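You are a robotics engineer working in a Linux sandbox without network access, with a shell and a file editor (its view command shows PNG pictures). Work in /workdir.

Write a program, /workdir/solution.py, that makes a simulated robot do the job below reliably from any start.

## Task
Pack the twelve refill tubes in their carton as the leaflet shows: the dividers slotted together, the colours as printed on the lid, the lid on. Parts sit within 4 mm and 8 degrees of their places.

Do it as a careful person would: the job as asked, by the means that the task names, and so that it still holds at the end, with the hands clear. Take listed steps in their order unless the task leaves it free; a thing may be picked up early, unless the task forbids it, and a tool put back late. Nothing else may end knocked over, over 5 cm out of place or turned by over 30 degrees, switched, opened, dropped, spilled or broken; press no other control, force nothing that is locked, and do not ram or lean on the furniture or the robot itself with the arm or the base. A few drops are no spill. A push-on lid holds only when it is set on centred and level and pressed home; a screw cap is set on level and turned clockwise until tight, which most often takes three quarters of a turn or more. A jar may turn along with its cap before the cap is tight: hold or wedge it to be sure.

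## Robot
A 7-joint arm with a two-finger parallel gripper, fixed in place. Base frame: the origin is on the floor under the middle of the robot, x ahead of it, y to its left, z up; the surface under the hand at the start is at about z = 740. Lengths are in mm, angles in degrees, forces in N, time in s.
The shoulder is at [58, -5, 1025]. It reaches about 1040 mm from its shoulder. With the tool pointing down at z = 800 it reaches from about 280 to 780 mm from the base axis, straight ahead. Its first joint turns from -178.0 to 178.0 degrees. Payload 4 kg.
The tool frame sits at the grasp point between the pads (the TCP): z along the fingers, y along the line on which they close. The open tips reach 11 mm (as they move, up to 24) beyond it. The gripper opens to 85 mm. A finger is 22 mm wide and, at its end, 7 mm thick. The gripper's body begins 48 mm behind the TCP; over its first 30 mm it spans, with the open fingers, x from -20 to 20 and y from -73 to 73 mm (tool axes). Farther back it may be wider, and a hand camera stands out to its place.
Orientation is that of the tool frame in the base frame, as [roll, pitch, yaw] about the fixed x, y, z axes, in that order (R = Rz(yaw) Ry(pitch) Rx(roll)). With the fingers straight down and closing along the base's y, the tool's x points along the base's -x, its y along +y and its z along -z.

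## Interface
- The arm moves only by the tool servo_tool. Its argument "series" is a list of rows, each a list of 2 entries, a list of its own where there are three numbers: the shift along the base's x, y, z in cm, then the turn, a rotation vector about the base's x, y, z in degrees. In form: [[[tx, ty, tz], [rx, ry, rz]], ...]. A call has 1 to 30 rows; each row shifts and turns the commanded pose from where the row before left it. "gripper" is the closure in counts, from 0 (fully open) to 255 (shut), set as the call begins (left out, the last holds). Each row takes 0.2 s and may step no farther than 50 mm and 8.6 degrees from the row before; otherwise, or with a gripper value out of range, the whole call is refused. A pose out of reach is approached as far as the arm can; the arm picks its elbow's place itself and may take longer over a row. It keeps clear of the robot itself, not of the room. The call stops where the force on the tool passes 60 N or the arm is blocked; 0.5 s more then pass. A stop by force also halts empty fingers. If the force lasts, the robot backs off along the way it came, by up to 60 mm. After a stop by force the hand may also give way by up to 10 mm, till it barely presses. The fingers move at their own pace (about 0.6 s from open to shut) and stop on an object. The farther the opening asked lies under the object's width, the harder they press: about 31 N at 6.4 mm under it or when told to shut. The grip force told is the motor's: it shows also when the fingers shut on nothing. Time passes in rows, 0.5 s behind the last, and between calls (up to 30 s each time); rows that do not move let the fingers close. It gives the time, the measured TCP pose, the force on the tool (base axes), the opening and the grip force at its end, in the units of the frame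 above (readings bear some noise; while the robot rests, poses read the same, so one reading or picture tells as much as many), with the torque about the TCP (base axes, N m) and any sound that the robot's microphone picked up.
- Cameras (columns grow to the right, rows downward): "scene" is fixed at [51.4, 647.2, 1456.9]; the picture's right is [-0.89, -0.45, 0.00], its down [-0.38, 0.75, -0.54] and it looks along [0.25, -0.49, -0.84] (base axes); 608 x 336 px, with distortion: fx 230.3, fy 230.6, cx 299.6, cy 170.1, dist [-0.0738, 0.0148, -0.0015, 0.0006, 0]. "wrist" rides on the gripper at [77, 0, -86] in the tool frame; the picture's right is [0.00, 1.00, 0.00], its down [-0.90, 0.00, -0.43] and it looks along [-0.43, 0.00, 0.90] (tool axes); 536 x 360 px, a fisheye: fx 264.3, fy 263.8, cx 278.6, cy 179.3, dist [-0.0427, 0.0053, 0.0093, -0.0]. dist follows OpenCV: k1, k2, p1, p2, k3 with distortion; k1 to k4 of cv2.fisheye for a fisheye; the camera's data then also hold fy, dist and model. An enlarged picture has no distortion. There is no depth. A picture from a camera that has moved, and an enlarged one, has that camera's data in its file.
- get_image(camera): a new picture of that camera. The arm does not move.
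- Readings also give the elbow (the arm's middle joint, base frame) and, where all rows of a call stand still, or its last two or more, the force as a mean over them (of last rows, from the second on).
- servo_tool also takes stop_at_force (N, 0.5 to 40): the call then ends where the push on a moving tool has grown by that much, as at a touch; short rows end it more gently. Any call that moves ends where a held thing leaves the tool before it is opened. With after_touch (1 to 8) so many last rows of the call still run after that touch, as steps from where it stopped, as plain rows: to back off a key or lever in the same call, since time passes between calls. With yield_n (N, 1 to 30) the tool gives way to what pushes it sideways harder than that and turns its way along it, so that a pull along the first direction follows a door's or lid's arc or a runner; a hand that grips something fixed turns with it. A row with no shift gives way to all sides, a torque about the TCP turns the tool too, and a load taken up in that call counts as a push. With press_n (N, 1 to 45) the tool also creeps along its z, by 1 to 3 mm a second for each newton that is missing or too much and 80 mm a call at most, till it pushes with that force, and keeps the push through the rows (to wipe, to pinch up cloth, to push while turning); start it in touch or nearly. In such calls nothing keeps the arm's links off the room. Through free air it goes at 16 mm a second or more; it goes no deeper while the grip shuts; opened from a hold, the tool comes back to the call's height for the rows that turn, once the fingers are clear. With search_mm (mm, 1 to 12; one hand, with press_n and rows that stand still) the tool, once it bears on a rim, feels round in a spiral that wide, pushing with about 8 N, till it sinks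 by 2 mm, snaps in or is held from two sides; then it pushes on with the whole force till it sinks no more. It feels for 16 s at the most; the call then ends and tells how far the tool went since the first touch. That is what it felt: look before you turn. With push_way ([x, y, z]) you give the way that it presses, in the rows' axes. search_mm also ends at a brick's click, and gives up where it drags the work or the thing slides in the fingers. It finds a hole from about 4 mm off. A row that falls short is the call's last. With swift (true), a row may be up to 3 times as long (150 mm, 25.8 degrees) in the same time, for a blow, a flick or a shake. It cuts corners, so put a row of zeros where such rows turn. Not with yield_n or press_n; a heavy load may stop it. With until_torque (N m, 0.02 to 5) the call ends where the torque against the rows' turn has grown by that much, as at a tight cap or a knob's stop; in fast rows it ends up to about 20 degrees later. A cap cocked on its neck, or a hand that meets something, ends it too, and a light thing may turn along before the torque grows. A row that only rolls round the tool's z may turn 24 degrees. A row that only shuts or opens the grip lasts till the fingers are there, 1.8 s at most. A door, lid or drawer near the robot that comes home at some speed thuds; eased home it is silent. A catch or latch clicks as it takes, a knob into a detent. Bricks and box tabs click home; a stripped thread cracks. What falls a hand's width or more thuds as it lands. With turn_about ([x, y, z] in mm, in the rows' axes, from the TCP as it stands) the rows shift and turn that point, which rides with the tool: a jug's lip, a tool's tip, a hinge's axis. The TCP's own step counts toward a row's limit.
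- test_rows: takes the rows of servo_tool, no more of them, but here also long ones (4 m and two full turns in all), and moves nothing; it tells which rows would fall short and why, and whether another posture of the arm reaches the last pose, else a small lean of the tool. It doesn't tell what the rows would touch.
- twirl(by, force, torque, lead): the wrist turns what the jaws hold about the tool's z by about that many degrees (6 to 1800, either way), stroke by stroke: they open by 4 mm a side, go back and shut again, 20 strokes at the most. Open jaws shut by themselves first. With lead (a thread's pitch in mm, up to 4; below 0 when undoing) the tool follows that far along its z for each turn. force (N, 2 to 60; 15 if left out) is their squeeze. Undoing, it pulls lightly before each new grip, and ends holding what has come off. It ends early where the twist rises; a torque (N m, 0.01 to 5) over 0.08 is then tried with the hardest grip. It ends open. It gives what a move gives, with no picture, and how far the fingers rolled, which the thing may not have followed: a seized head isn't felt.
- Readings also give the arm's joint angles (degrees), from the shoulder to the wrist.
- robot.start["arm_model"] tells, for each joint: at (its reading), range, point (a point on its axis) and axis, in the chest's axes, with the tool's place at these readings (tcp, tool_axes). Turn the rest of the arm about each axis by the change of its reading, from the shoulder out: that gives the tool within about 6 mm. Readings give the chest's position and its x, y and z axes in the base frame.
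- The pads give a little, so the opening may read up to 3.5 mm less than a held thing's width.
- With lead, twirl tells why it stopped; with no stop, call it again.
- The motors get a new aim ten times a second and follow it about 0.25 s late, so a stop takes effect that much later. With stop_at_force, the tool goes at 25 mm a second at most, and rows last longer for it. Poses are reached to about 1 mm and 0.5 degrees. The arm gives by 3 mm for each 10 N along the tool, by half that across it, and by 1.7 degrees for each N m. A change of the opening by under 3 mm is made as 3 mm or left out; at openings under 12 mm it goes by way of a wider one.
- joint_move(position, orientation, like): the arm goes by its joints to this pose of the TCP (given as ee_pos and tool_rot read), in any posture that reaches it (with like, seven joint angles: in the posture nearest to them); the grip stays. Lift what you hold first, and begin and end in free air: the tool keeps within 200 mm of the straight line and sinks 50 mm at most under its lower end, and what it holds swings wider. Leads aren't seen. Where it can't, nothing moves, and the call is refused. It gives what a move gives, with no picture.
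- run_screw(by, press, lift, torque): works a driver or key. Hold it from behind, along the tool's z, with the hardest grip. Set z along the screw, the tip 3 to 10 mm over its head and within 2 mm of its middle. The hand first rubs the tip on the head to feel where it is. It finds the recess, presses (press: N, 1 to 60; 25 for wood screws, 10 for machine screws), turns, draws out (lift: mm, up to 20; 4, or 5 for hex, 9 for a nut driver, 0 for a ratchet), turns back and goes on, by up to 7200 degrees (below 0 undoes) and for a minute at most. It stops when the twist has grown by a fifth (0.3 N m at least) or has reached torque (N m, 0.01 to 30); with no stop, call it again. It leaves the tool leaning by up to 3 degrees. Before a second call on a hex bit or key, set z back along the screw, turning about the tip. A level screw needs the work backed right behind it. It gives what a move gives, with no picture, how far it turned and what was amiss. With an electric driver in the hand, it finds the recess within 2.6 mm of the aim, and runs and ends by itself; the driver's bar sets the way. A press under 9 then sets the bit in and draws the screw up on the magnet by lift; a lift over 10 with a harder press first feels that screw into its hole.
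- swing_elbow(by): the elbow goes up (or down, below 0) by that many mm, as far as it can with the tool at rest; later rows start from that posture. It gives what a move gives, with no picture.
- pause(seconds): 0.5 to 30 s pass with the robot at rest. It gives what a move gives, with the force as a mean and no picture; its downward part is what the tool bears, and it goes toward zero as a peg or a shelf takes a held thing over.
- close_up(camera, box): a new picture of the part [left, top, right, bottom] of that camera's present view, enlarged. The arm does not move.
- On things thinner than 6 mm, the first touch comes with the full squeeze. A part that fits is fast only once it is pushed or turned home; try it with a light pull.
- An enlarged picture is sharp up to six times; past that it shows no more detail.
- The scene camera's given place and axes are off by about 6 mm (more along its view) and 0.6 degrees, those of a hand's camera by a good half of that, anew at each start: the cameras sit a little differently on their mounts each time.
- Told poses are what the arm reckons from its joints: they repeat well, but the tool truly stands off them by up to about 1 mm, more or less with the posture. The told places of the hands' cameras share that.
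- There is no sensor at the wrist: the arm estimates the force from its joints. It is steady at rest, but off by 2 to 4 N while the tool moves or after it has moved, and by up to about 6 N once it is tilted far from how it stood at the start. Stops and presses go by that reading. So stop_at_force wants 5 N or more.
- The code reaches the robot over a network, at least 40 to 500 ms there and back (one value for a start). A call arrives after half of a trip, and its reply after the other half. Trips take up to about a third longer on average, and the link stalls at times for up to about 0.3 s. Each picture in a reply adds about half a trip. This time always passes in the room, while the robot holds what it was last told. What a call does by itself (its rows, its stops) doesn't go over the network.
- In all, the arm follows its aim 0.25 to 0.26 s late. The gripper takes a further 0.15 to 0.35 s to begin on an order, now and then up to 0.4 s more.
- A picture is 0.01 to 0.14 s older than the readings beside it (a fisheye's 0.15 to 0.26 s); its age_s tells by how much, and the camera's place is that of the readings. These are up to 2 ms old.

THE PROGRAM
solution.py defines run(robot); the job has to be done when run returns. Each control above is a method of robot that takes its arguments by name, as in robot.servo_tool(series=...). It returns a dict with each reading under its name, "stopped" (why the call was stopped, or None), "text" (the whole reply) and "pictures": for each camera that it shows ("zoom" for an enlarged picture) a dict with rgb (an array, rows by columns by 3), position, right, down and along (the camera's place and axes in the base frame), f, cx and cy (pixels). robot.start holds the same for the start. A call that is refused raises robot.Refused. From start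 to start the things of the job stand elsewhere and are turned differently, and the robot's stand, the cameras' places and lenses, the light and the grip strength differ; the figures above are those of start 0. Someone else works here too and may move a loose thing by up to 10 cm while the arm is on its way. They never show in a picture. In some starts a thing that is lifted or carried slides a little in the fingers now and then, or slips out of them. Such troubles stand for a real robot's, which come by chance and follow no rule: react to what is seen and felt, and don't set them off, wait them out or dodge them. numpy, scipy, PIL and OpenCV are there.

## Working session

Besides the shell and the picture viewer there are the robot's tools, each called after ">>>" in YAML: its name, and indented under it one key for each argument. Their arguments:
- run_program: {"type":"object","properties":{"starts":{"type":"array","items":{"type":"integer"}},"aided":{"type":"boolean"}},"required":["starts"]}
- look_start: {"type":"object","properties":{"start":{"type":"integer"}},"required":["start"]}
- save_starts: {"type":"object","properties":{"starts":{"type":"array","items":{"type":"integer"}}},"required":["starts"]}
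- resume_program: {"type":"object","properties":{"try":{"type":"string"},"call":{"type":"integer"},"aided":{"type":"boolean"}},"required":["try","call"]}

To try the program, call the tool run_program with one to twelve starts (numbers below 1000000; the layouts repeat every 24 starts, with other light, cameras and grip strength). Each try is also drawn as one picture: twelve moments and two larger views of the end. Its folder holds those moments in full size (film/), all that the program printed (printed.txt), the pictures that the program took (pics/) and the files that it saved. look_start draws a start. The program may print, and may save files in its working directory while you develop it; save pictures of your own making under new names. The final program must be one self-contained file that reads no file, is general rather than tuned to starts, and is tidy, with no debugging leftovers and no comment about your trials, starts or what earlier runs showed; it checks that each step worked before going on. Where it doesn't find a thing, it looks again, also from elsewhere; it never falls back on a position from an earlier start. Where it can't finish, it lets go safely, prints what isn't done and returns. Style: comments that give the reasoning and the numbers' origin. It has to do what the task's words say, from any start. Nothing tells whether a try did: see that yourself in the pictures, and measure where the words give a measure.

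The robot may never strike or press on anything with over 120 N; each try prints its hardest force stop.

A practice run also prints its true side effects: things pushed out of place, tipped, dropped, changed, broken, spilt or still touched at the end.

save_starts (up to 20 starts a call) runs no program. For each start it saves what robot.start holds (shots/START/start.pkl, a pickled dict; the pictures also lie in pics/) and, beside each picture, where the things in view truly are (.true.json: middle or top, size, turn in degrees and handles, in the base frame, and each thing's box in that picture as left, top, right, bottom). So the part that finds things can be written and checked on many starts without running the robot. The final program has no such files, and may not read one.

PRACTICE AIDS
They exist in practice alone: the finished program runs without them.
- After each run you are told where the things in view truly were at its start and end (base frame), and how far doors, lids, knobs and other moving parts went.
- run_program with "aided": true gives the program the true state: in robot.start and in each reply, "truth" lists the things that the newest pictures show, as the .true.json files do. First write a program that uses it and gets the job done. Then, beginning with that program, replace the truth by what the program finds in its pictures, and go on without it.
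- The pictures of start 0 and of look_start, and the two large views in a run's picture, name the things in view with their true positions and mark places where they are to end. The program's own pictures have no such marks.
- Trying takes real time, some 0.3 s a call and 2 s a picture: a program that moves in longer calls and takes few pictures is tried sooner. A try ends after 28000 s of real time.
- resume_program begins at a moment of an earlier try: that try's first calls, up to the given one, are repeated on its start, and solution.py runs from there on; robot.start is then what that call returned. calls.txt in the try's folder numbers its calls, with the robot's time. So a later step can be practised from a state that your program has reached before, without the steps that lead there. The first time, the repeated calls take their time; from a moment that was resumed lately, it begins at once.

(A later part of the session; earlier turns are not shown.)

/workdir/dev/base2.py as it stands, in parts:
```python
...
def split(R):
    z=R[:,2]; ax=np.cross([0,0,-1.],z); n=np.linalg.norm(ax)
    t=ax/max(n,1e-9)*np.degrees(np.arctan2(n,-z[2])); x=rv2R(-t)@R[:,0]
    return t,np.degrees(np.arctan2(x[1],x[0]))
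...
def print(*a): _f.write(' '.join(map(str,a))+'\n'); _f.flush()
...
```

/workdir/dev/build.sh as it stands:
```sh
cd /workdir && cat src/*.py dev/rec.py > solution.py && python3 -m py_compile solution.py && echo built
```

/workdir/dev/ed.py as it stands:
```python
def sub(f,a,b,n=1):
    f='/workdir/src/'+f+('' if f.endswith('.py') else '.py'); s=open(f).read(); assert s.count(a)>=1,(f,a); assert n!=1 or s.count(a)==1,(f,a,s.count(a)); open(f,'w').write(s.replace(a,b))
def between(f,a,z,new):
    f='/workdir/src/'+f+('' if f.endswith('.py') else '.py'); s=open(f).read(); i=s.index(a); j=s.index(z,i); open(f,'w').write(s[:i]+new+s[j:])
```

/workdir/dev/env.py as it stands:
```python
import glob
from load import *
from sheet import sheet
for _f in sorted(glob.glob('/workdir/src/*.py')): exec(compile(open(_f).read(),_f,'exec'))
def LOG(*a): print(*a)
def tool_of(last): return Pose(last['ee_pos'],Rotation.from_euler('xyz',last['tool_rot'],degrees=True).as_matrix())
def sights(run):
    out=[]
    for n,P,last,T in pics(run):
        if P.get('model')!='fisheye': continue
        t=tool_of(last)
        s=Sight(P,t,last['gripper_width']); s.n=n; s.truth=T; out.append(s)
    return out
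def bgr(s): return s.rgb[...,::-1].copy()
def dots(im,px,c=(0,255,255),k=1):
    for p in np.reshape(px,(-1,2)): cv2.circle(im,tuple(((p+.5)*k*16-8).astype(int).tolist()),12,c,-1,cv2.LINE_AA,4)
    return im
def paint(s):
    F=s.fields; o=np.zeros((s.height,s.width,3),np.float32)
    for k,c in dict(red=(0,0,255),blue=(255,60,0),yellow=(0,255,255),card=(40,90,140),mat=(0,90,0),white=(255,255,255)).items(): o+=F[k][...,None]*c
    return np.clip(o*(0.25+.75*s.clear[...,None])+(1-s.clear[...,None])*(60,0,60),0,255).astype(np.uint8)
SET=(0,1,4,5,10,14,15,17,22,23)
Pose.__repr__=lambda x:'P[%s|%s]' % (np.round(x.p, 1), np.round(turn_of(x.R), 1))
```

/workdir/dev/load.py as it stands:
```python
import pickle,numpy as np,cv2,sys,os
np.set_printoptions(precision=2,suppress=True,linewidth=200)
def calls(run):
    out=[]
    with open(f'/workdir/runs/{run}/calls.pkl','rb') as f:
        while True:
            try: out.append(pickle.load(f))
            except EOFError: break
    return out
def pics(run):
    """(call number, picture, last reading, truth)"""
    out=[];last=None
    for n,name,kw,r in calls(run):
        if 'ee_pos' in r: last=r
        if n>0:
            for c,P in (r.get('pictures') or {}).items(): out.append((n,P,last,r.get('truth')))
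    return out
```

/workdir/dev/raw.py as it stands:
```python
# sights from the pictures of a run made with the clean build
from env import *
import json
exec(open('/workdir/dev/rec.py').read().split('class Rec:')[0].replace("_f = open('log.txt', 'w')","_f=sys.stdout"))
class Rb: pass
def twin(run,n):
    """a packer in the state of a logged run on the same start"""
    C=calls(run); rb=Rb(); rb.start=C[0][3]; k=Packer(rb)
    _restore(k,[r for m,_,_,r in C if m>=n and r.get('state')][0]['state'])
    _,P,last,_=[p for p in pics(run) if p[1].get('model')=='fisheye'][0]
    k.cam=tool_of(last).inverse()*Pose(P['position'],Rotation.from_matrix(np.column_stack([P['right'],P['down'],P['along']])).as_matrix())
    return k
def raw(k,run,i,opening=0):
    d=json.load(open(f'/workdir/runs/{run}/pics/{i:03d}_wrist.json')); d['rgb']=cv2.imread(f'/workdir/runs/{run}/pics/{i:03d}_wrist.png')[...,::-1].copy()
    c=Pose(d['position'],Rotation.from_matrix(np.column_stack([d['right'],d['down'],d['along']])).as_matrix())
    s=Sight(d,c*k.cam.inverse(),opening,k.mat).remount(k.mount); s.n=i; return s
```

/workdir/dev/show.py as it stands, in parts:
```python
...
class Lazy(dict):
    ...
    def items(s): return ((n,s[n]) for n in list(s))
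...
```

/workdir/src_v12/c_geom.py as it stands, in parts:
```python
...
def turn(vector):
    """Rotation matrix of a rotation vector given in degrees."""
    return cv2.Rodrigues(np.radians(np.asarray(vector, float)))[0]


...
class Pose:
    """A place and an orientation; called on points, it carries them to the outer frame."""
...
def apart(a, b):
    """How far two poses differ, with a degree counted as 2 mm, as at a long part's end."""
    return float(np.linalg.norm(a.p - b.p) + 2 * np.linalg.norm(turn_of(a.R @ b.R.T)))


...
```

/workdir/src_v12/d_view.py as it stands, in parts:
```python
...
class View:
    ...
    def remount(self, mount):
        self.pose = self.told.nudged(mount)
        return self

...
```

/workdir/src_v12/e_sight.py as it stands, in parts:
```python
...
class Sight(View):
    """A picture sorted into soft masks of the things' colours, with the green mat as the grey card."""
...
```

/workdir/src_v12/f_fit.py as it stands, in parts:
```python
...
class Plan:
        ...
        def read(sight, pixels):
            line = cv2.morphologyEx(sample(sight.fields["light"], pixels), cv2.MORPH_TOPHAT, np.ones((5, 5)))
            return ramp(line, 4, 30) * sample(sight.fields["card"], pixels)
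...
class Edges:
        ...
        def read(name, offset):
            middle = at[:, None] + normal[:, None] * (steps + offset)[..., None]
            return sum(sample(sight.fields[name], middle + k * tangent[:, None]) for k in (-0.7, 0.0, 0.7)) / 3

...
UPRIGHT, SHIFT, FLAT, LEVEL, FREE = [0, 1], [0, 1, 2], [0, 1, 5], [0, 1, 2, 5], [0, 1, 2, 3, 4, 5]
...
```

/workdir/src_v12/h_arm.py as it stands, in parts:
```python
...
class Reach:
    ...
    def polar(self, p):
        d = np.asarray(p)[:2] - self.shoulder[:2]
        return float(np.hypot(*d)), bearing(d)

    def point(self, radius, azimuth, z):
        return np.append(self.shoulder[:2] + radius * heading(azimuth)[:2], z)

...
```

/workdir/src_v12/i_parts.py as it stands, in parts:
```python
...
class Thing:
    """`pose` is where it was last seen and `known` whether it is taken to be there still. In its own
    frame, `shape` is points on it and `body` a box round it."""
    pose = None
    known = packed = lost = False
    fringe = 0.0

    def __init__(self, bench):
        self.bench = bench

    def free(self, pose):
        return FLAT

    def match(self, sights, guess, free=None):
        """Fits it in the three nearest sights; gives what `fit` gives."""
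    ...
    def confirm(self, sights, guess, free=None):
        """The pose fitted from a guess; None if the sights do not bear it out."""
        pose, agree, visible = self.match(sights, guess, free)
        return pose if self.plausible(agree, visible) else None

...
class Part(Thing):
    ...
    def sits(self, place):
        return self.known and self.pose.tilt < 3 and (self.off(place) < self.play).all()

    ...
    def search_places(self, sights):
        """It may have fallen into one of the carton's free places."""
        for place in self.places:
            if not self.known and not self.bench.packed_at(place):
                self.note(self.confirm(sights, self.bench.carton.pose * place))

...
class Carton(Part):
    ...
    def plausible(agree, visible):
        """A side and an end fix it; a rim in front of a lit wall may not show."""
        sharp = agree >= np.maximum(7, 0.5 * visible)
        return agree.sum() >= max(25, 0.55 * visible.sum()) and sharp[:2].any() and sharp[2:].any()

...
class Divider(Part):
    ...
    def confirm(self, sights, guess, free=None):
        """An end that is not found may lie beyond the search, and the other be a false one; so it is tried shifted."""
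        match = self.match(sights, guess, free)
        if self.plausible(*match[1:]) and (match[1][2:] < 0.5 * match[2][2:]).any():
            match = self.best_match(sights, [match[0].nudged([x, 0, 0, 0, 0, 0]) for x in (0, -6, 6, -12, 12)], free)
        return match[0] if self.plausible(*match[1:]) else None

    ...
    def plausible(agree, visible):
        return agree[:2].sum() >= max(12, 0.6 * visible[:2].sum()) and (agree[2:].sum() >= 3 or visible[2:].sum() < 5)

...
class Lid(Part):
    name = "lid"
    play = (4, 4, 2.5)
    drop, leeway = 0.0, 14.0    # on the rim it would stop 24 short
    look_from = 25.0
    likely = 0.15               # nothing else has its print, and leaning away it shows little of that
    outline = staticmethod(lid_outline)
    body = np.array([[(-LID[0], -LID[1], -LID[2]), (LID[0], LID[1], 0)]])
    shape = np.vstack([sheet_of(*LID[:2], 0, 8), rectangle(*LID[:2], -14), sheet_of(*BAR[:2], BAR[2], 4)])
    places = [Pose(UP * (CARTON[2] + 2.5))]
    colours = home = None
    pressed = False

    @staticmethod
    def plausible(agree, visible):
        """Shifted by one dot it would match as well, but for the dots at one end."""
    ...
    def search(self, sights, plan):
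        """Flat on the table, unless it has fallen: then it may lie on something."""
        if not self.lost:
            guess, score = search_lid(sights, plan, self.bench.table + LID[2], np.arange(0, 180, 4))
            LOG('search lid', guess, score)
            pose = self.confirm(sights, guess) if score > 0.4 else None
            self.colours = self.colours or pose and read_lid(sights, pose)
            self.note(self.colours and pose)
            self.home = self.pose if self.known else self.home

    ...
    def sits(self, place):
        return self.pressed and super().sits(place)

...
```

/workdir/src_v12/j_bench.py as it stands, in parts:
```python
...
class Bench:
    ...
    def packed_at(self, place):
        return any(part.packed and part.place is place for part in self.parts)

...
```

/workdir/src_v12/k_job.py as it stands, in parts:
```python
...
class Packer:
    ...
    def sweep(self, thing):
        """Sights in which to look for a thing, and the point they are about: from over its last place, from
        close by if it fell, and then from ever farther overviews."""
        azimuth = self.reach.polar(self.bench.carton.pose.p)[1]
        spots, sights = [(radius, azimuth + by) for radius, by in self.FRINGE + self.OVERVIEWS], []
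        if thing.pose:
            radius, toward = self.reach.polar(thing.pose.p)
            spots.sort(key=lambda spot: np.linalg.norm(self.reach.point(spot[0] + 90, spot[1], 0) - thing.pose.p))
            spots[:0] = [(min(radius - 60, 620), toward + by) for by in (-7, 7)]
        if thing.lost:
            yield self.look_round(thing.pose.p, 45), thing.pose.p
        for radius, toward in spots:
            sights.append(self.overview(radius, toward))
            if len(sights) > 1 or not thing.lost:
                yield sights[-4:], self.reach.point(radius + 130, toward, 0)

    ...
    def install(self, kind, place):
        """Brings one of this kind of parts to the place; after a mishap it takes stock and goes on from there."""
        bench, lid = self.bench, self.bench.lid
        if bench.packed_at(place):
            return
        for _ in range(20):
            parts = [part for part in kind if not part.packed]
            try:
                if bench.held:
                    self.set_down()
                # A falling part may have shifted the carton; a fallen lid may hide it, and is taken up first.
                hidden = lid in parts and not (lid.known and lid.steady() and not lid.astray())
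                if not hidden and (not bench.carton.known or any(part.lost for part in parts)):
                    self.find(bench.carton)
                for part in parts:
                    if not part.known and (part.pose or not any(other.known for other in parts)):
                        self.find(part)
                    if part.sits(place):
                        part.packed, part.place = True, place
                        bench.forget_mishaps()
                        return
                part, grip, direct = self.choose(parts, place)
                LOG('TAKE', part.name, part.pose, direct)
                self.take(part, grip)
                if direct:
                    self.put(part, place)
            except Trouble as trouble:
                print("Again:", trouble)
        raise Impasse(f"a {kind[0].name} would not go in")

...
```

View /workdir/tmp/a.png

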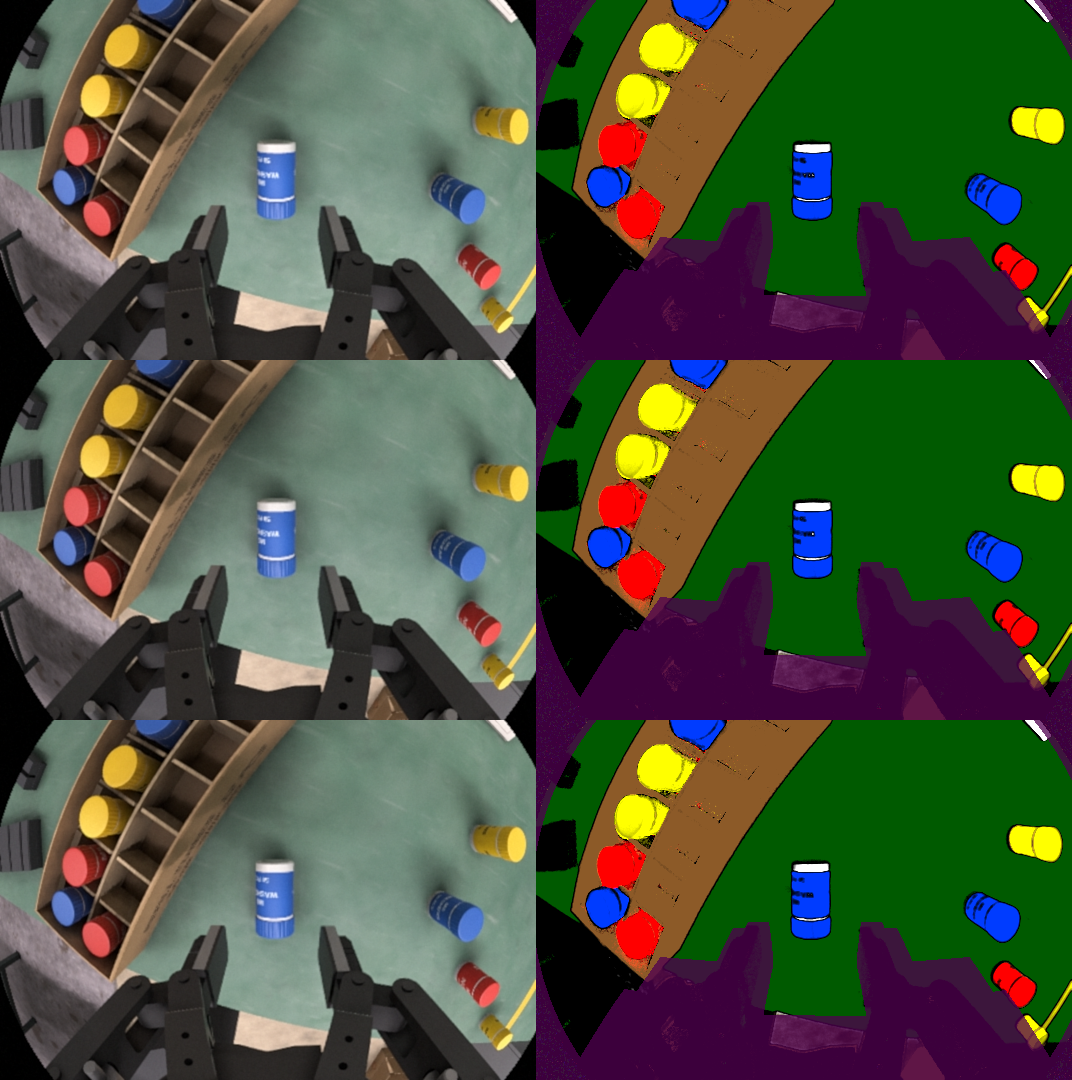

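```bash
cd /workdir/dev; sed -i "/^print(true/d" t90.py; python3 t90.py
```

```text
mount [ 1.06  1.05 -3.03  0.04 -0.09  0.37] P[[ 460.3 -511.5  740.9]|[  0.    0.  176.5]]
8 12 641 ['61/131', '103/131', '61/131', '104/131'] P[[ 763.7 -618.2  770.1]|[ 0.  0. 89.]]
10 12 578 ['54/122', '114/122', '54/122', '115/122'] P[[ 763.7 -620.   769.2]|[ 0.   0.  89.1]]
12 12 792 ['60/120', '101/120', '60/120', '100/120'] P[[ 765.1 -620.6  767.4]|[ 0.   0.  89.2]]
22 10 682 ['55/89', '90/92', '60/91', '89/91'] P[[ 764.1 -620.   768.9]|[ 0.   0.  89.3]]
30 12 787 ['46/120', '74/120', '47/120', '74/120'] P[[ 765.  -620.7  767.7]|[ 0.   0.  89.3]]
32 12 575 ['64/136', '126/136', '66/136', '125/136'] P[[ 764.6 -618.7  769.8]|[ 0.   0.  88.9]]
42 12 641 ['66/131', '113/131', '67/131', '112/131'] P[[ 766.4 -617.6  772.3]|[ 0.   0.  88.9]]
44 12 580 ['74/122', '121/122', '80/122', '121/122'] P[[ 764.1 -619.4  769.4]|[ 0.   0.  89.2]]
46 12 794 ['47/120', '73/120', '46/120', '73/120'] P[[ 765.9 -620.6  766.6]|[ 0.   0.  89.3]]
50 10 681 ['47/87', '81/91', '49/89', '76/89'] P[[ 763.9 -621.   769.6]|[ 0.   0.  89.2]]
58 12 787 ['46/120', '64/120', '47/120', '64/120'] P[[ 767.  -620.7  766.6]|[ 0.   0.  89.2]]
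60 12 575 ['81/136', '134/136', '85/136', '133/136'] P[[ 764.4 -618.7  769. ]|[ 0.  0. 89.]]
70 12 641 ['51/131', '88/131', '53/131', '85/131'] P[[ 764.3 -618.2  770.6]|[ 0.   0.  88.9]]
72 12 580 ['66/122', '115/122', '63/122', '118/122'] P[[ 764.5 -620.   770.3]|[ 0.   0.  89.2]]
74 12 794 ['61/120', '100/120', '60/120', '99/120'] P[[ 766.  -620.7  767.7]|[ 0.   0.  89.3]]
```

View /workdir/tmp/a.png

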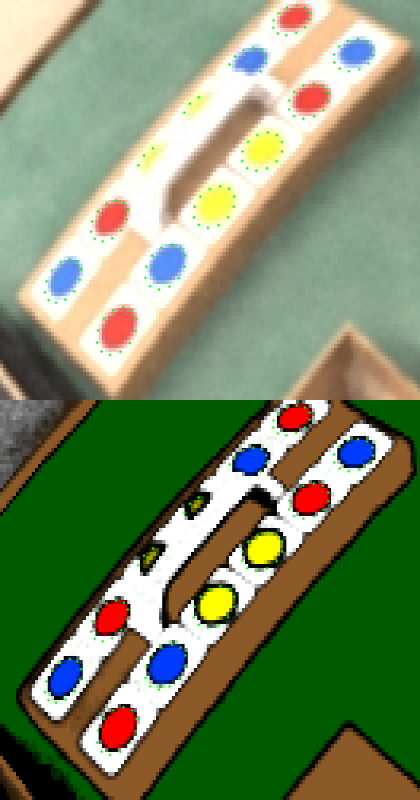

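```bash
cd /workdir/dev; cat > /tmp/e.py <<'EOF'
from ed import *
sub('i_parts','''    likely = 0.15               # nothing else has its print, and leaning away it shows little of that
''','''    likely = 0.15               # nothing else has its print, and leaning away it shows little of that
    fringe = 0.7                # in bright light the white squares eat a pixel into the dots
''')
sub('i_parts','''            pose = self.confirm(sights, guess) if score > 0.4 else None
            self.colours =''','''            pose = None
            if score > 0.4:
                self.glimpse, pose = guess, self.confirm(sights, guess)
            self.colours =''')
sub('i_parts','''    """`pose` is where it was last seen and `known` whether it is taken to be there still. In its own
    frame, `shape` is points on it and `body` a box round it."""
    pose = None
''','''    """`pose` is where it was last seen and `known` whether it is taken to be there still; `glimpse` is where
    something like it showed. In its own frame, `shape` is points on it and `body` a box round it."""
    pose = glimpse = None
''')
sub('k_job','''        if thing.pose:
            radius, toward = self.reach.polar(thing.pose.p)
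            spots.sort(key=lambda spot: np.linalg.norm(self.reach.point(spot[0] + 90, spot[1], 0) - thing.pose.p))
''','''        last = thing.pose or thing.glimpse
        if last:
            radius, toward = self.reach.polar(last.p)
            spots.sort(key=lambda spot: np.linalg.norm(self.reach.point(spot[0] + 90, spot[1], 0) - last.p))
''')
EOF
PYTHONPATH=. python3 /tmp/e.py; grep -v "^  #.*servo\|^  fit" ../runs/084_start312/log.txt | tail -32 | cut -c1-150 | awk '!/^SLIDE/ || c++<4'; grep -c "^SLIDE" ../runs/084_start312/log.txt;  grep "^  #" ../runs/084_start312/log.txt | tail -3 | cut -c1-100; grep -n "slipped" -B2 ../runs/084_start312/log.txt | cut -c1-160; sed -n '/^class Leaflet/,/^class Rack/p' ../src/i_parts.py; cat ../src/c_hand.py; cat ../src/b_const.py; grep -n "def pushes" -A8 ../src/i_parts.py | sed -n 10,22p
```

```text
  #293 get_image wrist
has left 470 0.0012764141
  #296 get_image wrist
placed [0.09 0.41 0.  ]
plan yellow tube P[[333.  311.9 769.9]|[0. 0. 0.]] 11.5 [0. 0. 0.] [ 0.    0.   25.46]
TAKE yellow tube P[[333.  311.9 769.9]|[0. 0. 0.]] True
  #299 get_image wrist
  #302 get_image wrist
  #306 get_image wrist
HELD 306 yellow tube P[[437.7 501.8 871.9]|[0.3 0.1 2.4]]
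left yellow tube 23.0 23.5
  #309 get_image wrist
has left 471 0.002105041
  #312 get_image wrist
placed [0.   1.16 0.  ]
plan blue tube P[[628.8 297.4 769.9]|[0. 0. 0.]] 11.5 [0. 0. 0.] [ 0.    0.   25.46]
TAKE blue tube P[[628.8 297.4 769.9]|[0. 0. 0.]] True
  #315 get_image wrist
  #318 get_image wrist
  #322 get_image wrist
HELD 322 blue tube P[[407.8 534.6 871.7]|[-0.1  0.  22.7]]
left blue tube 23.0 22.4
  #325 get_image wrist
has left 449 0.000343402
  #328 get_image wrist
placed [ 0.1  -0.52  0.  ]
plan red tube P[[442.1 565.7 772.9]|[0. 0. 0.]] inf None None
plan red tube P[[442.1 565.7 772.9]|[0. 0. 0.]] inf None None
plan red tube P[[442.1 565.7 772.9]|[0. 0. 0.]] inf None None
PRINT Stopped (Impasse): there is no way to take the red tube
PRINT Not packed: red tube, lid
real 783.0 cpu 84.0
0
  #328 get_image wrist
  #329 servo 4  t657 407.2 534.0 871.4 | 179 0 52 F 2 0 0 w 36.1 g0 q 48 55 -22 54 19 73 -14 
  #330 servo 3  t658 407.6 534.3 911.0 | 179 0 52 F 0 1 1 w 36.1 g0 q 48 53 -22 50 18 78 -13 
363-  #195 servo 10  t366 706.9 289.2 896.7 | 180 -10 19 F 1 1 0 w 31.7 g42 q 24 55 -1 45 1 68 -5 
364-  #196 servo 12  t368 568.4 467.9 897.2 | 179 -10 16 F 0 1 0 w 0.00 g30 q 45 53 2 50 3 67 -29 heard: thud | stopped in row 7: the held thing left the tool; 
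365:PRINT Again: the red tube slipped out of the fingers
class Leaflet(Thing):
    shape = (sheet_of(LEAFLET[0] + 5, LEAFLET[1] / 2, 0, 12) + (0, LEAFLET[1] / 2, 0)) @ turn((90 - LEAFLET[2], 0, 0)).T
    body = np.array([[shape.min(0), shape.max(0)]])

    def search(self, sights, plan):
        bench = self.bench
        pose, score = search_leaflet(sights, plan, bench.table, bench.reach.polar(bench.carton.pose.p)[1])
        LOG('search leaflet', pose, score)
        self.note(pose if score > 0.5 else None)


class Rack(Thing):


# ---------------------------------------------------------------- the hand's shape

def tip_reach(opening):
    """How far the fingertips stand beyond the TCP: they swing on 57 mm links, 11 mm when open."""
    return np.sqrt(57.15 ** 2 - (opening / 2 - 4.9) ** 2) - 32.6


def hand_boxes(opening):
    """The hand as boxes (low corner, high corner) in the tool frame; the camera sees the first nine."""
    tip, y = tip_reach(opening), opening / 2
    finger = [((-11, y, tip - 6.5), (11, y + 7, tip)),
              ((-11, y, tip - 42), (11, y + 13.3, tip - 6.5)),
              ((-19, y, tip - 62), (19, y + 33, tip - 42)),
              ((-19, 0.8 * y, -80), (19, max(y + 33, 63), tip - 62))]
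    mirrored = [((x0, -y1, z0), (x1, -y0, z1)) for (x0, y0, z0), (x1, y1, z1) in finger]
    rest = [((-20, -40, -85), (20, 40, -48)),       # palm
            ((-52, -45, -150), (45, 45, -80)),      # motor
            ((45, -18, -130), (102, 18, -76)),      # camera
            ((40, -47, -180), (84, 47, -126)),      # the arm's own camera housing
            ((-50, -50, -350), (50, 50, -150))]     # wrist
    return np.array(finger + mirrored + rest, float)


def box_corners(low, high):
    return np.array([(x, y, z) for x in (low[0], high[0]) for y in (low[1], high[1]) for z in (low[2], high[2])])


def lowest(boxes, frame):
    """The height of the lowest corner of boxes that ride on a frame."""
    return float(frame.p[2] + np.minimum(boxes[:, 0] * frame.R[2], boxes[:, 1] * frame.R[2]).sum(1).min())


def clearance(boxes, frame, points):
    """The least distance from the points to boxes that ride on `frame`; below 0 inside one."""
    if not len(points):
        return np.inf
    local = frame.local(points)[:, None]
    outside = np.maximum(boxes[:, 0] - local, local - boxes[:, 1])
    return float((np.linalg.norm(np.maximum(outside, 0), axis=-1) + np.minimum(outside.max(-1), 0)).min())

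# ---------------------------------------------------------------- the parts, measured

TABLE = 740.0                           # as the task gives it; the survey measures it
COLOURS = ("red", "blue", "yellow")
PITCH = 44.0                            # between grooves, between cells, between the lid's dots
CARTON = np.array([133.0, 53.0, 70.0])  # half length, half width, height
RIM = np.array([131.5, 51.5])           # the middle of the wall's cut edge
FLOOR = 3.0                             # the carton's floor over the table
ROW = 22.25                             # a row of cells from the carton's middle
SHORT, LONG = 50.0, 129.5               # half lengths of the dividers
DIVIDER_HEIGHT, DIVIDER_THICKNESS = 40.0, 3.0
NOTCH = 20.0                            # how deep the dividers are slotted
RACK_HEIGHT, RACK_PITCH = 24.0, 32.0    # the dividers' holders, and the spacing of their slots
RACKED = 50.0                           # a racked divider's top over the table
TUBE_RADIUS, TUBE_HEIGHT = 16.0, 60.0   # the cap is the widest part
BODY_RADIUS, LABEL = 14.8, 7.2          # under the cap; the coloured label begins this high
LID = np.array([136.5, 57.0, 27.0])     # half length, half width, height
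DOT_ROW, DOT_RADIUS = 30.8, 13.75       # the printed dots
BAR = np.array([41.0, 9.0, 27.0])       # the handle: half length, half width, top over the lid's
CAMERA = np.array([76.9, 0.0, -86.3])   # the wrist camera's told place in the tool frame
MAT = np.array([95.0, 122.0, 108.0])    # the table's green mat in neutral light
LEAFLET = np.array([210.0, 297.0, 27.0])  # an A3 sheet: half width, slant height, lean back in degrees
--
562:    def pushes(self):
563-        return product((-ALONG, ALONG), (15, 27, 110))
564-
565-    def settled(self, grip):
566-        """Held by the faces, it lines up with the pads, however they stood."""
567-        if grip.width > DIVIDER_THICKNESS:
568-            return grip
569-        axes = aligning(grip.R[:, 1] * np.sign(grip.R[1, 1]), ACROSS) @ grip.R
570-        tips = grip(UP * tip_reach(grip.width)) * (1, 0, 1)
--
822:    def pushes(self):
823-        """Downhill, off what it leans on."""
```

```bash
cd /workdir/dev; sed -n '/slipped/,$p' ../runs/084_start312/log.txt | grep -n "red\|^placed\|PRINT\|^has left" | grep -v "^.*plan red tube P\[\[[1-5]...* 755" | cut -c1-140 | sed -n '22,70p'; cat > t91.py <<'EOF'
from raw import *
run='084_start312'; C=calls(run); prev=None
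for n,_,_,r in C:
    S=r.get('state')
    if S and n>190:
        cur=[(tuple(np.round(t[0][0]).astype(int).tolist()) if t[0] else None,*map(int,t[1:4]),t[4]) for t in S['things'][6:10]]
        if cur!=prev: print(n,cur)
        prev=cur
EOF
python3 t91.py
```

```text
40:  fit red tube [0.4  2.29 1.82] [ -0.3  -10.25   0.22] [ 0 32  9] [ 0 52 12] True
42:plan red tube P[[594.8 362.  769.9]|[0. 0. 0.]] 8.7 [  0. -10.   0.] [-1.39 -3.83 25.11]
43:TAKE red tube P[[594.8 362.  769.9]|[0. 0. 0.]] True
47:  fit red tube [0.7  2.01 0.  ] [0. 0. 0.] [21 15 14] [21 15 14] True
48:  fit red tube [ 0.38 -1.52  0.95] [ 6.02 -0.   -2.4 ] [6 8 7] [19 17 14] False
49:  fit red tube [0. 0. 0.] [0. 0. 0.] [21 15 14] [21 15 14] True
53:  fit red tube [-0.16  0.16  0.  ] [0. 0. 0.] [21 15 14] [21 15 14] True
58:HELD 220 red tube P[[440.  565.2 871.4]|[ -0.1   0.2 -37.1]]
59:  fit red tube [ 0.15 -0.1  -0.65] [0. 0. 0.] [11 15  6] [11 15  7] True
60:  fit red tube [-0.04 -0.84  8.15] [0. 0. 0.] [ 0 15  5] [11 15  8] True
61:  fit red tube [-0.78 -2.54 12.57] [0. 0. 0.] [ 0 14  1] [12 15  8] False
62:  fit red tube [-3.71 -7.05  5.15] [0. 0. 0.] [ 0 11  2] [13 15  9] False
66:left red tube 23.0 22.8
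69:has left 334 0.00012556101
73:  fit red tube [1.03 0.83 0.  ] [0. 0. 0.] [20] [21] True
74:placed [-0.87 -1.    0.  ]
81:  fit red tube [ 0.65 -0.5   0.  ] [0. 0. 0.] [20 17 14] [20 17 14] True
82:  fit red tube [-0.56 -0.39  0.  ] [0. 0. 0.] [15  8 13] [59 50 42] False
83:  fit red tube [0.14 1.17 0.  ] [0. 0. 0.] [19] [19] True
84:  fit red tube [0. 0. 0.] [0. 0. 0.] [0] [56] False
85:  fit red tube [0. 0. 0.] [0. 0. 0.] [0] [58] False
86:  fit red tube [0. 0. 0.] [0. 0. 0.] [0] [68] False
87:  fit red tube [0. 0. 0.] [0. 0. 0.] [0] [32] False
88:  fit red tube [0. 0. 0.] [0. 0. 0.] [0] [19] False
89:  fit red tube [0. 0. 0.] [0. 0. 0.] [0] [19] False
90:  fit red tube [-0.13 -1.89  0.  ] [0. 0. 0.] [19] [19] True
118:has left 31 0.0
123:placed [-0.31 -0.06  0.  ]
152:has left 38 0.0
157:placed [-0.62  0.34  0.  ]
158:plan red tube P[[442.1 565.7 772.9]|[0. 0. 0.]] inf None None
159:plan red tube P[[442.1 565.7 772.9]|[0. 0. 0.]] inf None None
160:plan red tube P[[442.1 565.7 772.9]|[0. 0. 0.]] inf None None
161:plan red tube P[[409.1 391.5 769.9]|[0. 0. 0.]] 11.5 [0. 0. 0.] [ 0.    0.   25.46]
162:TAKE red tube P[[409.1 391.5 769.9]|[0. 0. 0.]] True
166:  fit red tube [ 1.86 -0.62  0.  ] [0. 0. 0.] [21 15 13] [21 15 14] True
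168:  fit red tube [-0. -0.  0.] [0. 0. 0.] [21 15 13] [21 15 14] True
172:  fit red tube [-0.13 -0.19  0.  ] [0. 0. 0.] [20 16 11] [21 16 14] True
177:HELD 274 red tube P[[496.7 437.4 871.4]|[-0.1 -0.2 -7.3]]
178:  fit red tube [ 0.82 -0.6   0.24] [0. 0. 0.] [12 15  5] [12 15  6] True
179:  fit red tube [-1.35 -2.98  4.36] [0. 0. 0.] [ 0 15  4] [12 15  7] False
180:  fit red tube [-0.22 -0.98  0.02] [0. 0. 0.] [0 0 3] [11 15  8] False
181:  fit red tube [-3.6  -6.22  0.35] [0. 0. 0.] [0 0 7] [15 17 11] False
185:left red tube 23.0 22.0
188:has left 489 0.0016177458
192:  fit red tube [ 1.41 -0.89  0.  ] [0. 0. 0.] [21] [21] True
193:placed [-1.65 -0.22  0.  ]
220:has left 470 0.0012764141
225:placed [0.09 0.41 0.  ]
191 [((409, 391, 770), 1, 0, 0, None), ((560, 435, 773), 1, 1, 0, 6), ((711, 290, 770), 1, 0, 0, None), ((595, 362, 770), 1, 0, 0, None)]
195 [((409, 391, 770), 1, 0, 0, None), ((560, 435, 773), 1, 1, 0, 6), ((711, 290, 770), 0, 0, 0, None), ((595, 362, 770), 1, 0, 0, None)]
197 [((409, 391, 770), 1, 0, 0, None), ((560, 435, 773), 1, 1, 0, 6), ((573, 469, 872), 0, 0, 1, None), ((595, 362, 770), 1, 0, 0, None)]
211 [((409, 391, 770), 1, 0, 0, None), ((560, 435, 773), 1, 1, 0, 6), ((641, 440, 766), 1, 0, 0, None), ((595, 362, 770), 1, 0, 0, None)]
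214 [((409, 391, 770), 1, 0, 0, None), ((560, 435, 773), 1, 1, 0, 6), ((641, 440, 766), 0, 0, 0, None), ((596, 362, 770), 1, 0, 0, None)]
218 [((409, 391, 770), 1, 0, 0, None), ((560, 435, 773), 1, 1, 0, 6), ((641, 440, 766), 0, 0, 0, None), ((596, 362, 770), 0, 0, 0, None)]
225 [((409, 391, 770), 1, 0, 0, None), ((560, 435, 773), 1, 1, 0, 6), ((641, 440, 766), 0, 0, 0, None), ((441, 564, 773), 0, 0, 0, None)]
227 [((409, 391, 770), 1, 0, 0, None), ((560, 435, 773), 1, 1, 0, 6), ((641, 440, 766), 0, 0, 1, None), ((442, 565, 773), 1, 0, 0, None)]
233 [((409, 392, 770), 1, 0, 0, None), ((560, 435, 773), 1, 1, 0, 6), ((442, 566, 773), 1, 1, 0, 10), ((442, 566, 773), 1, 0, 0, None)]
268 [((409, 391, 770), 1, 0, 0, None), ((560, 435, 773), 1, 1, 0, 6), ((442, 566, 773), 1, 1, 0, 10), ((442, 566, 773), 1, 0, 0, None)]
272 [((409, 391, 770), 0, 0, 0, None), ((560, 435, 773), 1, 1, 0, 6), ((442, 566, 773), 1, 1, 0, 10), ((442, 566, 773), 1, 0, 0, None)]
279 [((498, 437, 773), 0, 0, 0, None), ((560, 435, 773), 1, 1, 0, 6), ((442, 566, 773), 1, 1, 0, 10), ((442, 566, 773), 1, 0, 0, None)]
281 [((499, 436, 773), 1, 1, 0, 1), ((560, 435, 773), 1, 1, 0, 6), ((442, 566, 773), 1, 1, 0, 10), ((442, 566, 773), 1, 0, 0, None)]
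```

```bash
cd /workdir/dev; cat > /tmp/e.py <<'EOF'
from ed import *
sub('i_parts','''        """It may have fallen into one of the carton's free places."""
        for place in self.places:
            if not self.known and not self.bench.packed_at(place):
''','''        """It may have fallen into one of the carton's places, but is not to be confused with a like part there."""
        alike = [part for part in self.bench.parts if part.name == self.name]
        for place in self.places:
            if not (self.known or self.bench.packed_at(place) or any(part.sits(place) for part in alike)):
''')
sub('k_job','''                for part in parts:
                    if not part.known and (part.pose''','''                for part in sorted(parts, key=lambda part: not part.known):
                    if not part.known and (part.pose''')
EOF
PYTHONPATH=. python3 /tmp/e.py; cat resume.py; cat st.sh; grep -n "def search" -A22 ../src/i_parts.py | sed -n '/Rack/,$p' | head -5; sed -n '/^class Rack/,/^class Part/p' ../src/i_parts.py; grep -n "    def search" -A14 ../src/i_parts.py | sed -n '/^4[0-9][0-9]/p' | head -60; sed -n 194,199p ../runs/084_start312/calls.txt
```

```text
# resume.py RUN CALL [hook.py]: builds a solution.py that goes on from that call with the program's state of then
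from load import *
import sys,os
run,n=sys.argv[1],int(sys.argv[2]); C=calls(run); os.system('sh /workdir/dev/build.sh')
S=[r for m,_,_,r in C if m==n][0]['state']; st=C[0][3]
if 'arm_model' not in st: st=calls(open(f'/workdir/runs/{run}/solution.py').read().split('#ORIGIN ')[1].split()[0])[0][3]; 
last=[r for m,_,_,r in C if m<=n and 'ee_pos' in r][-1]
keep={k:st[k] for k in ('arm_model','chest position','chest axes')}
keep.update({k:last[k] for k in ('ee_pos','tool_rot','gripper_width','joint angles','elbow','contact_force')})
hook=open(sys.argv[3]).read() if len(sys.argv)>3 else ''
open('/workdir/solution.py','a').write(f'''
#ORIGIN {run}
_S={S!r}
_rec=Rec.__init__
def _r(s,robot): _rec(s,robot); s.start=dict({keep!r},**robot.start)
Rec.__init__=_r
def HOOK(k): pass
{hook}
def _survey(k): _restore(k,_S); HOOK(k)
Packer.survey=_survey
''')
# st.sh RUN: the story from the drop on, without the plain takes
python3 story.py $1 | awk '/DROP|slipped/{f=1} f' | grep -v 'way fault' | sed -e 's/^\([0-9]*\) TAKE sd .*|0\. 0\..*True/\1 t/' | cut -c1-${2:-90}
110-class Rack(Thing):
111-    """Its frame is level with the tops of its dividers; it is found by them."""
112-
113-    def __init__(self, bench, half_length, half_width):
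114-        super().__init__(bench)
class Rack(Thing):
    """Its frame is level with the tops of its dividers; it is found by them."""

    def __init__(self, bench, half_length, half_width):
        super().__init__(bench)
        self.body = np.array([[(-half_length, -half_width, -RACKED), (half_length, half_width, RACK_HEIGHT - RACKED)]])
        self.shape = np.vstack([sheet_of(half_length, half_width, RACK_HEIGHT - RACKED, 4),
                                rectangle(half_length, half_width, RACK_HEIGHT / 2 - RACKED)])

    def dividers(self):
        return [divider for divider in self.bench.dividers if divider.rack is self and divider.racked]

    def refresh(self, sights):
        """Brings it up to date, if the sights show it; it is light, and a mishap may have shifted it."""
        if self.pose and any(sight.sees(self.pose(self.shape * (1, 1, 0))).mean() > 0.9 for sight in sights):
            racked = self.dividers()
            for divider in racked:
                divider.note(divider.confirm(sights, divider.pose))
            if not racked:
                plan = Plan(self.pose.p, 200, 1.5)
                on_table = self.bench.inset(plan.xy) > -35
                pose, score = search_rack(sights, plan, self.bench.table, self.body[0, 1, :2], on_table)
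                LOG('search rack', pose, score)
                self.note(pose if score > 0.6 else self.pose)
            elif not all(divider.known for divider in racked):
                self.search(sights, Plan(self.pose.p, 250))

    def search(self, sights, plan):
        """Looks for all the dividers that are left in it at once, which tells them from any other line."""
        bench, racked = self.bench, self.dividers()
        half_length, slots = racked[0].half_length, np.array([d.slot for d in racked])
        others = [(thing.pose, thing.body[0, 1]) for thing in bench.dividers + [bench.carton, bench.lid]
                  if thing.known and not thing.packed and thing not in racked]
        yaws = np.arange(-90, 90, 200 / half_length) + (self.pose.yaw if self.pose else 0)
        guess, score = search_dividers(sights, plan, bench.table, half_length, slots - slots.mean(), yaws, others)
        LOG('search', racked[0].name, guess, score)
        for divider, slot in zip(racked, slots - slots.mean()):
            divider.note(divider.confirm(sights, guess.nudged([0, slot, 0, 0, 0, 0])) if score > 0.3 else None)


class Part(Thing):
449:    def search(self, sights, plan):
450-        """The edge of one that lies looks like the top of one that stands; after a fall its face has to show too."""
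451-        if self.racked:
452-            self.rack.search(sights, plan)
453-            return
454-        pose = self.confirm(sights, self.in_slot() if self.lost else self.pose)
455-        self.note(None if pose and self.lost and self.likeness([self.bared(s) for s in sights], pose) < 0.3 else pose)
456-
457-    def from_above(self, sight):
458-        """One that has fallen may stand on its head. The right way up, a short one has a notch in the middle of
459-        its top edge and the long one has none; in a notch the light drops to about half."""
460-        if not self.is_ready():
461-            return self.pose
462-        pose = super().from_above(sight)
463-        if not pose or self.racked or self.bench.carton.covers(pose.p):
474:    def search_fallen(self, sights, look_round):
475-        """In a groove its face hardly shows, so it is only taken to be there if it is seen nowhere else."""
476-        self.search_anyhow(sights, look_round)
477-        self.search_places(sights)
478-
479-    def lookalikes(self):
480-        """Tubes too, as they may stand in front of it; packed dividers show only thin edges."""
481-        return [part for part in self.bench.parts if not part.packed] + [self.bench.leaflet]
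482-
483-    def bared(self, sight):
484-        """In front of the carton it shows only by its hue, which is 0.06 to 0.15 yellower than the walls'."""
485-        card, hue = sight.fields["card"], sight.fields["hue"]
486-        carton = sight.clear - sight.without([self.bench.carton.corners()]).clear
487-        walls = np.percentile(np.append(hue[carton * card > 0.5], 0.5), 40)
488-        share = np.maximum(1 - carton, ramp(hue - walls, 0.03, 0.08))
194 363.2 s servo_tool
195 365.9 s servo_tool
196 368.1 s servo_tool
197 370.8 s servo_tool
198 370.9 s get_image
199 376.5 s servo_tool
```

```bash
cd /workdir/dev; cat > /tmp/e.py <<'EOF'
from ed import *
sub('k_job','for part in sorted(parts, key=lambda part: not part.known):\n                    if not part.known and (part.pose','for part in parts:\n                    if not part.known and (part.pose')
EOF
PYTHONPATH=. python3 /tmp/e.py; cat > t92.py <<'EOF'
from raw import *
import env,raw as RW,re
from multiprocessing import Pool
def one(s):
    env.LOG=RW.LOG=lambda *a:None
    run=f'084_start{s}'; k=twin(run,30); b=k.bench; C=calls(run); out=[]
    S={}
    for n,P,last,T in pics(run):
        if P.get('model')=='fisheye' and (n<22 or n>C[-1][0]-16): S[n]=Sight(P,tool_of(last),last['gripper_width'],k.mat).remount(k.mount)
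    def cmp(tag,ss,g,free):
        r=[]
        for fr in (0,0.7):
            Lid.fringe=fr; p,a,v=b.lid.match(ss,g,free); r.append((p,a.sum(),v.sum(),Lid.plausible(a,v)))
        out.append(f'{tag} {r[0][1]}->{r[1][1]}/{r[1][2]} {int(r[0][3])}{int(r[1][3])} d{apart(r[0][0],r[1][0]):.1f}')
    cmp('survey',[x for n,x in S.items() if n<22],b.lid.pose,FLAT)
    L=open(f'/workdir/runs/{run}/log.txt').read()
    m=re.findall(r'HELD (\d+) lid P\[\[(.*?)\]\|\[(.*?)\]\]',L)
    if m:
        n,p,r=m[-1]; cmp('hand',[S[int(n)]],Pose(np.array(p.split(),float),turn(np.array(r.split(),float))),FREE)
        k2=twin(run,C[-1][0]); cmp('end',[S[max(x for x,kk,_,_ in C if kk=='get_image')]],k2.bench.lid.pose,FREE)
    return f'{s}: '+' | '.join(out)
print('\n'.join(Pool(4).map(one,(312,314,317,319,322,325,330))))
EOF
python3 t92.py | grep -v ^mount; cd ..; sh dev/build.sh
```

```text
312: survey 279->279/279 11 d0.2
314: survey 112->115/115 11 d0.7 | hand 60->61/67 11 d0.2 | end 81->86/89 11 d0.7
317: survey 340->340/340 11 d0.1 | hand 68->68/69 11 d0.3 | end 81->81/81 11 d0.2
319: survey 264->264/264 11 d0.0 | hand 49->49/56 11 d0.1 | end 78->78/84 11 d0.7
322: survey 280->284/284 11 d0.2 | hand 71->71/71 11 d0.1 | end 81->83/83 11 d0.3
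325: survey 273->278/278 11 d0.3 | hand 47->45/49 11 d0.0 | end 70->69/72 11 d1.0
330: survey 320->345/346 11 d0.2 | hand 58->58/58 11 d0.1 | end 77->77/77 11 d0.1
built
```

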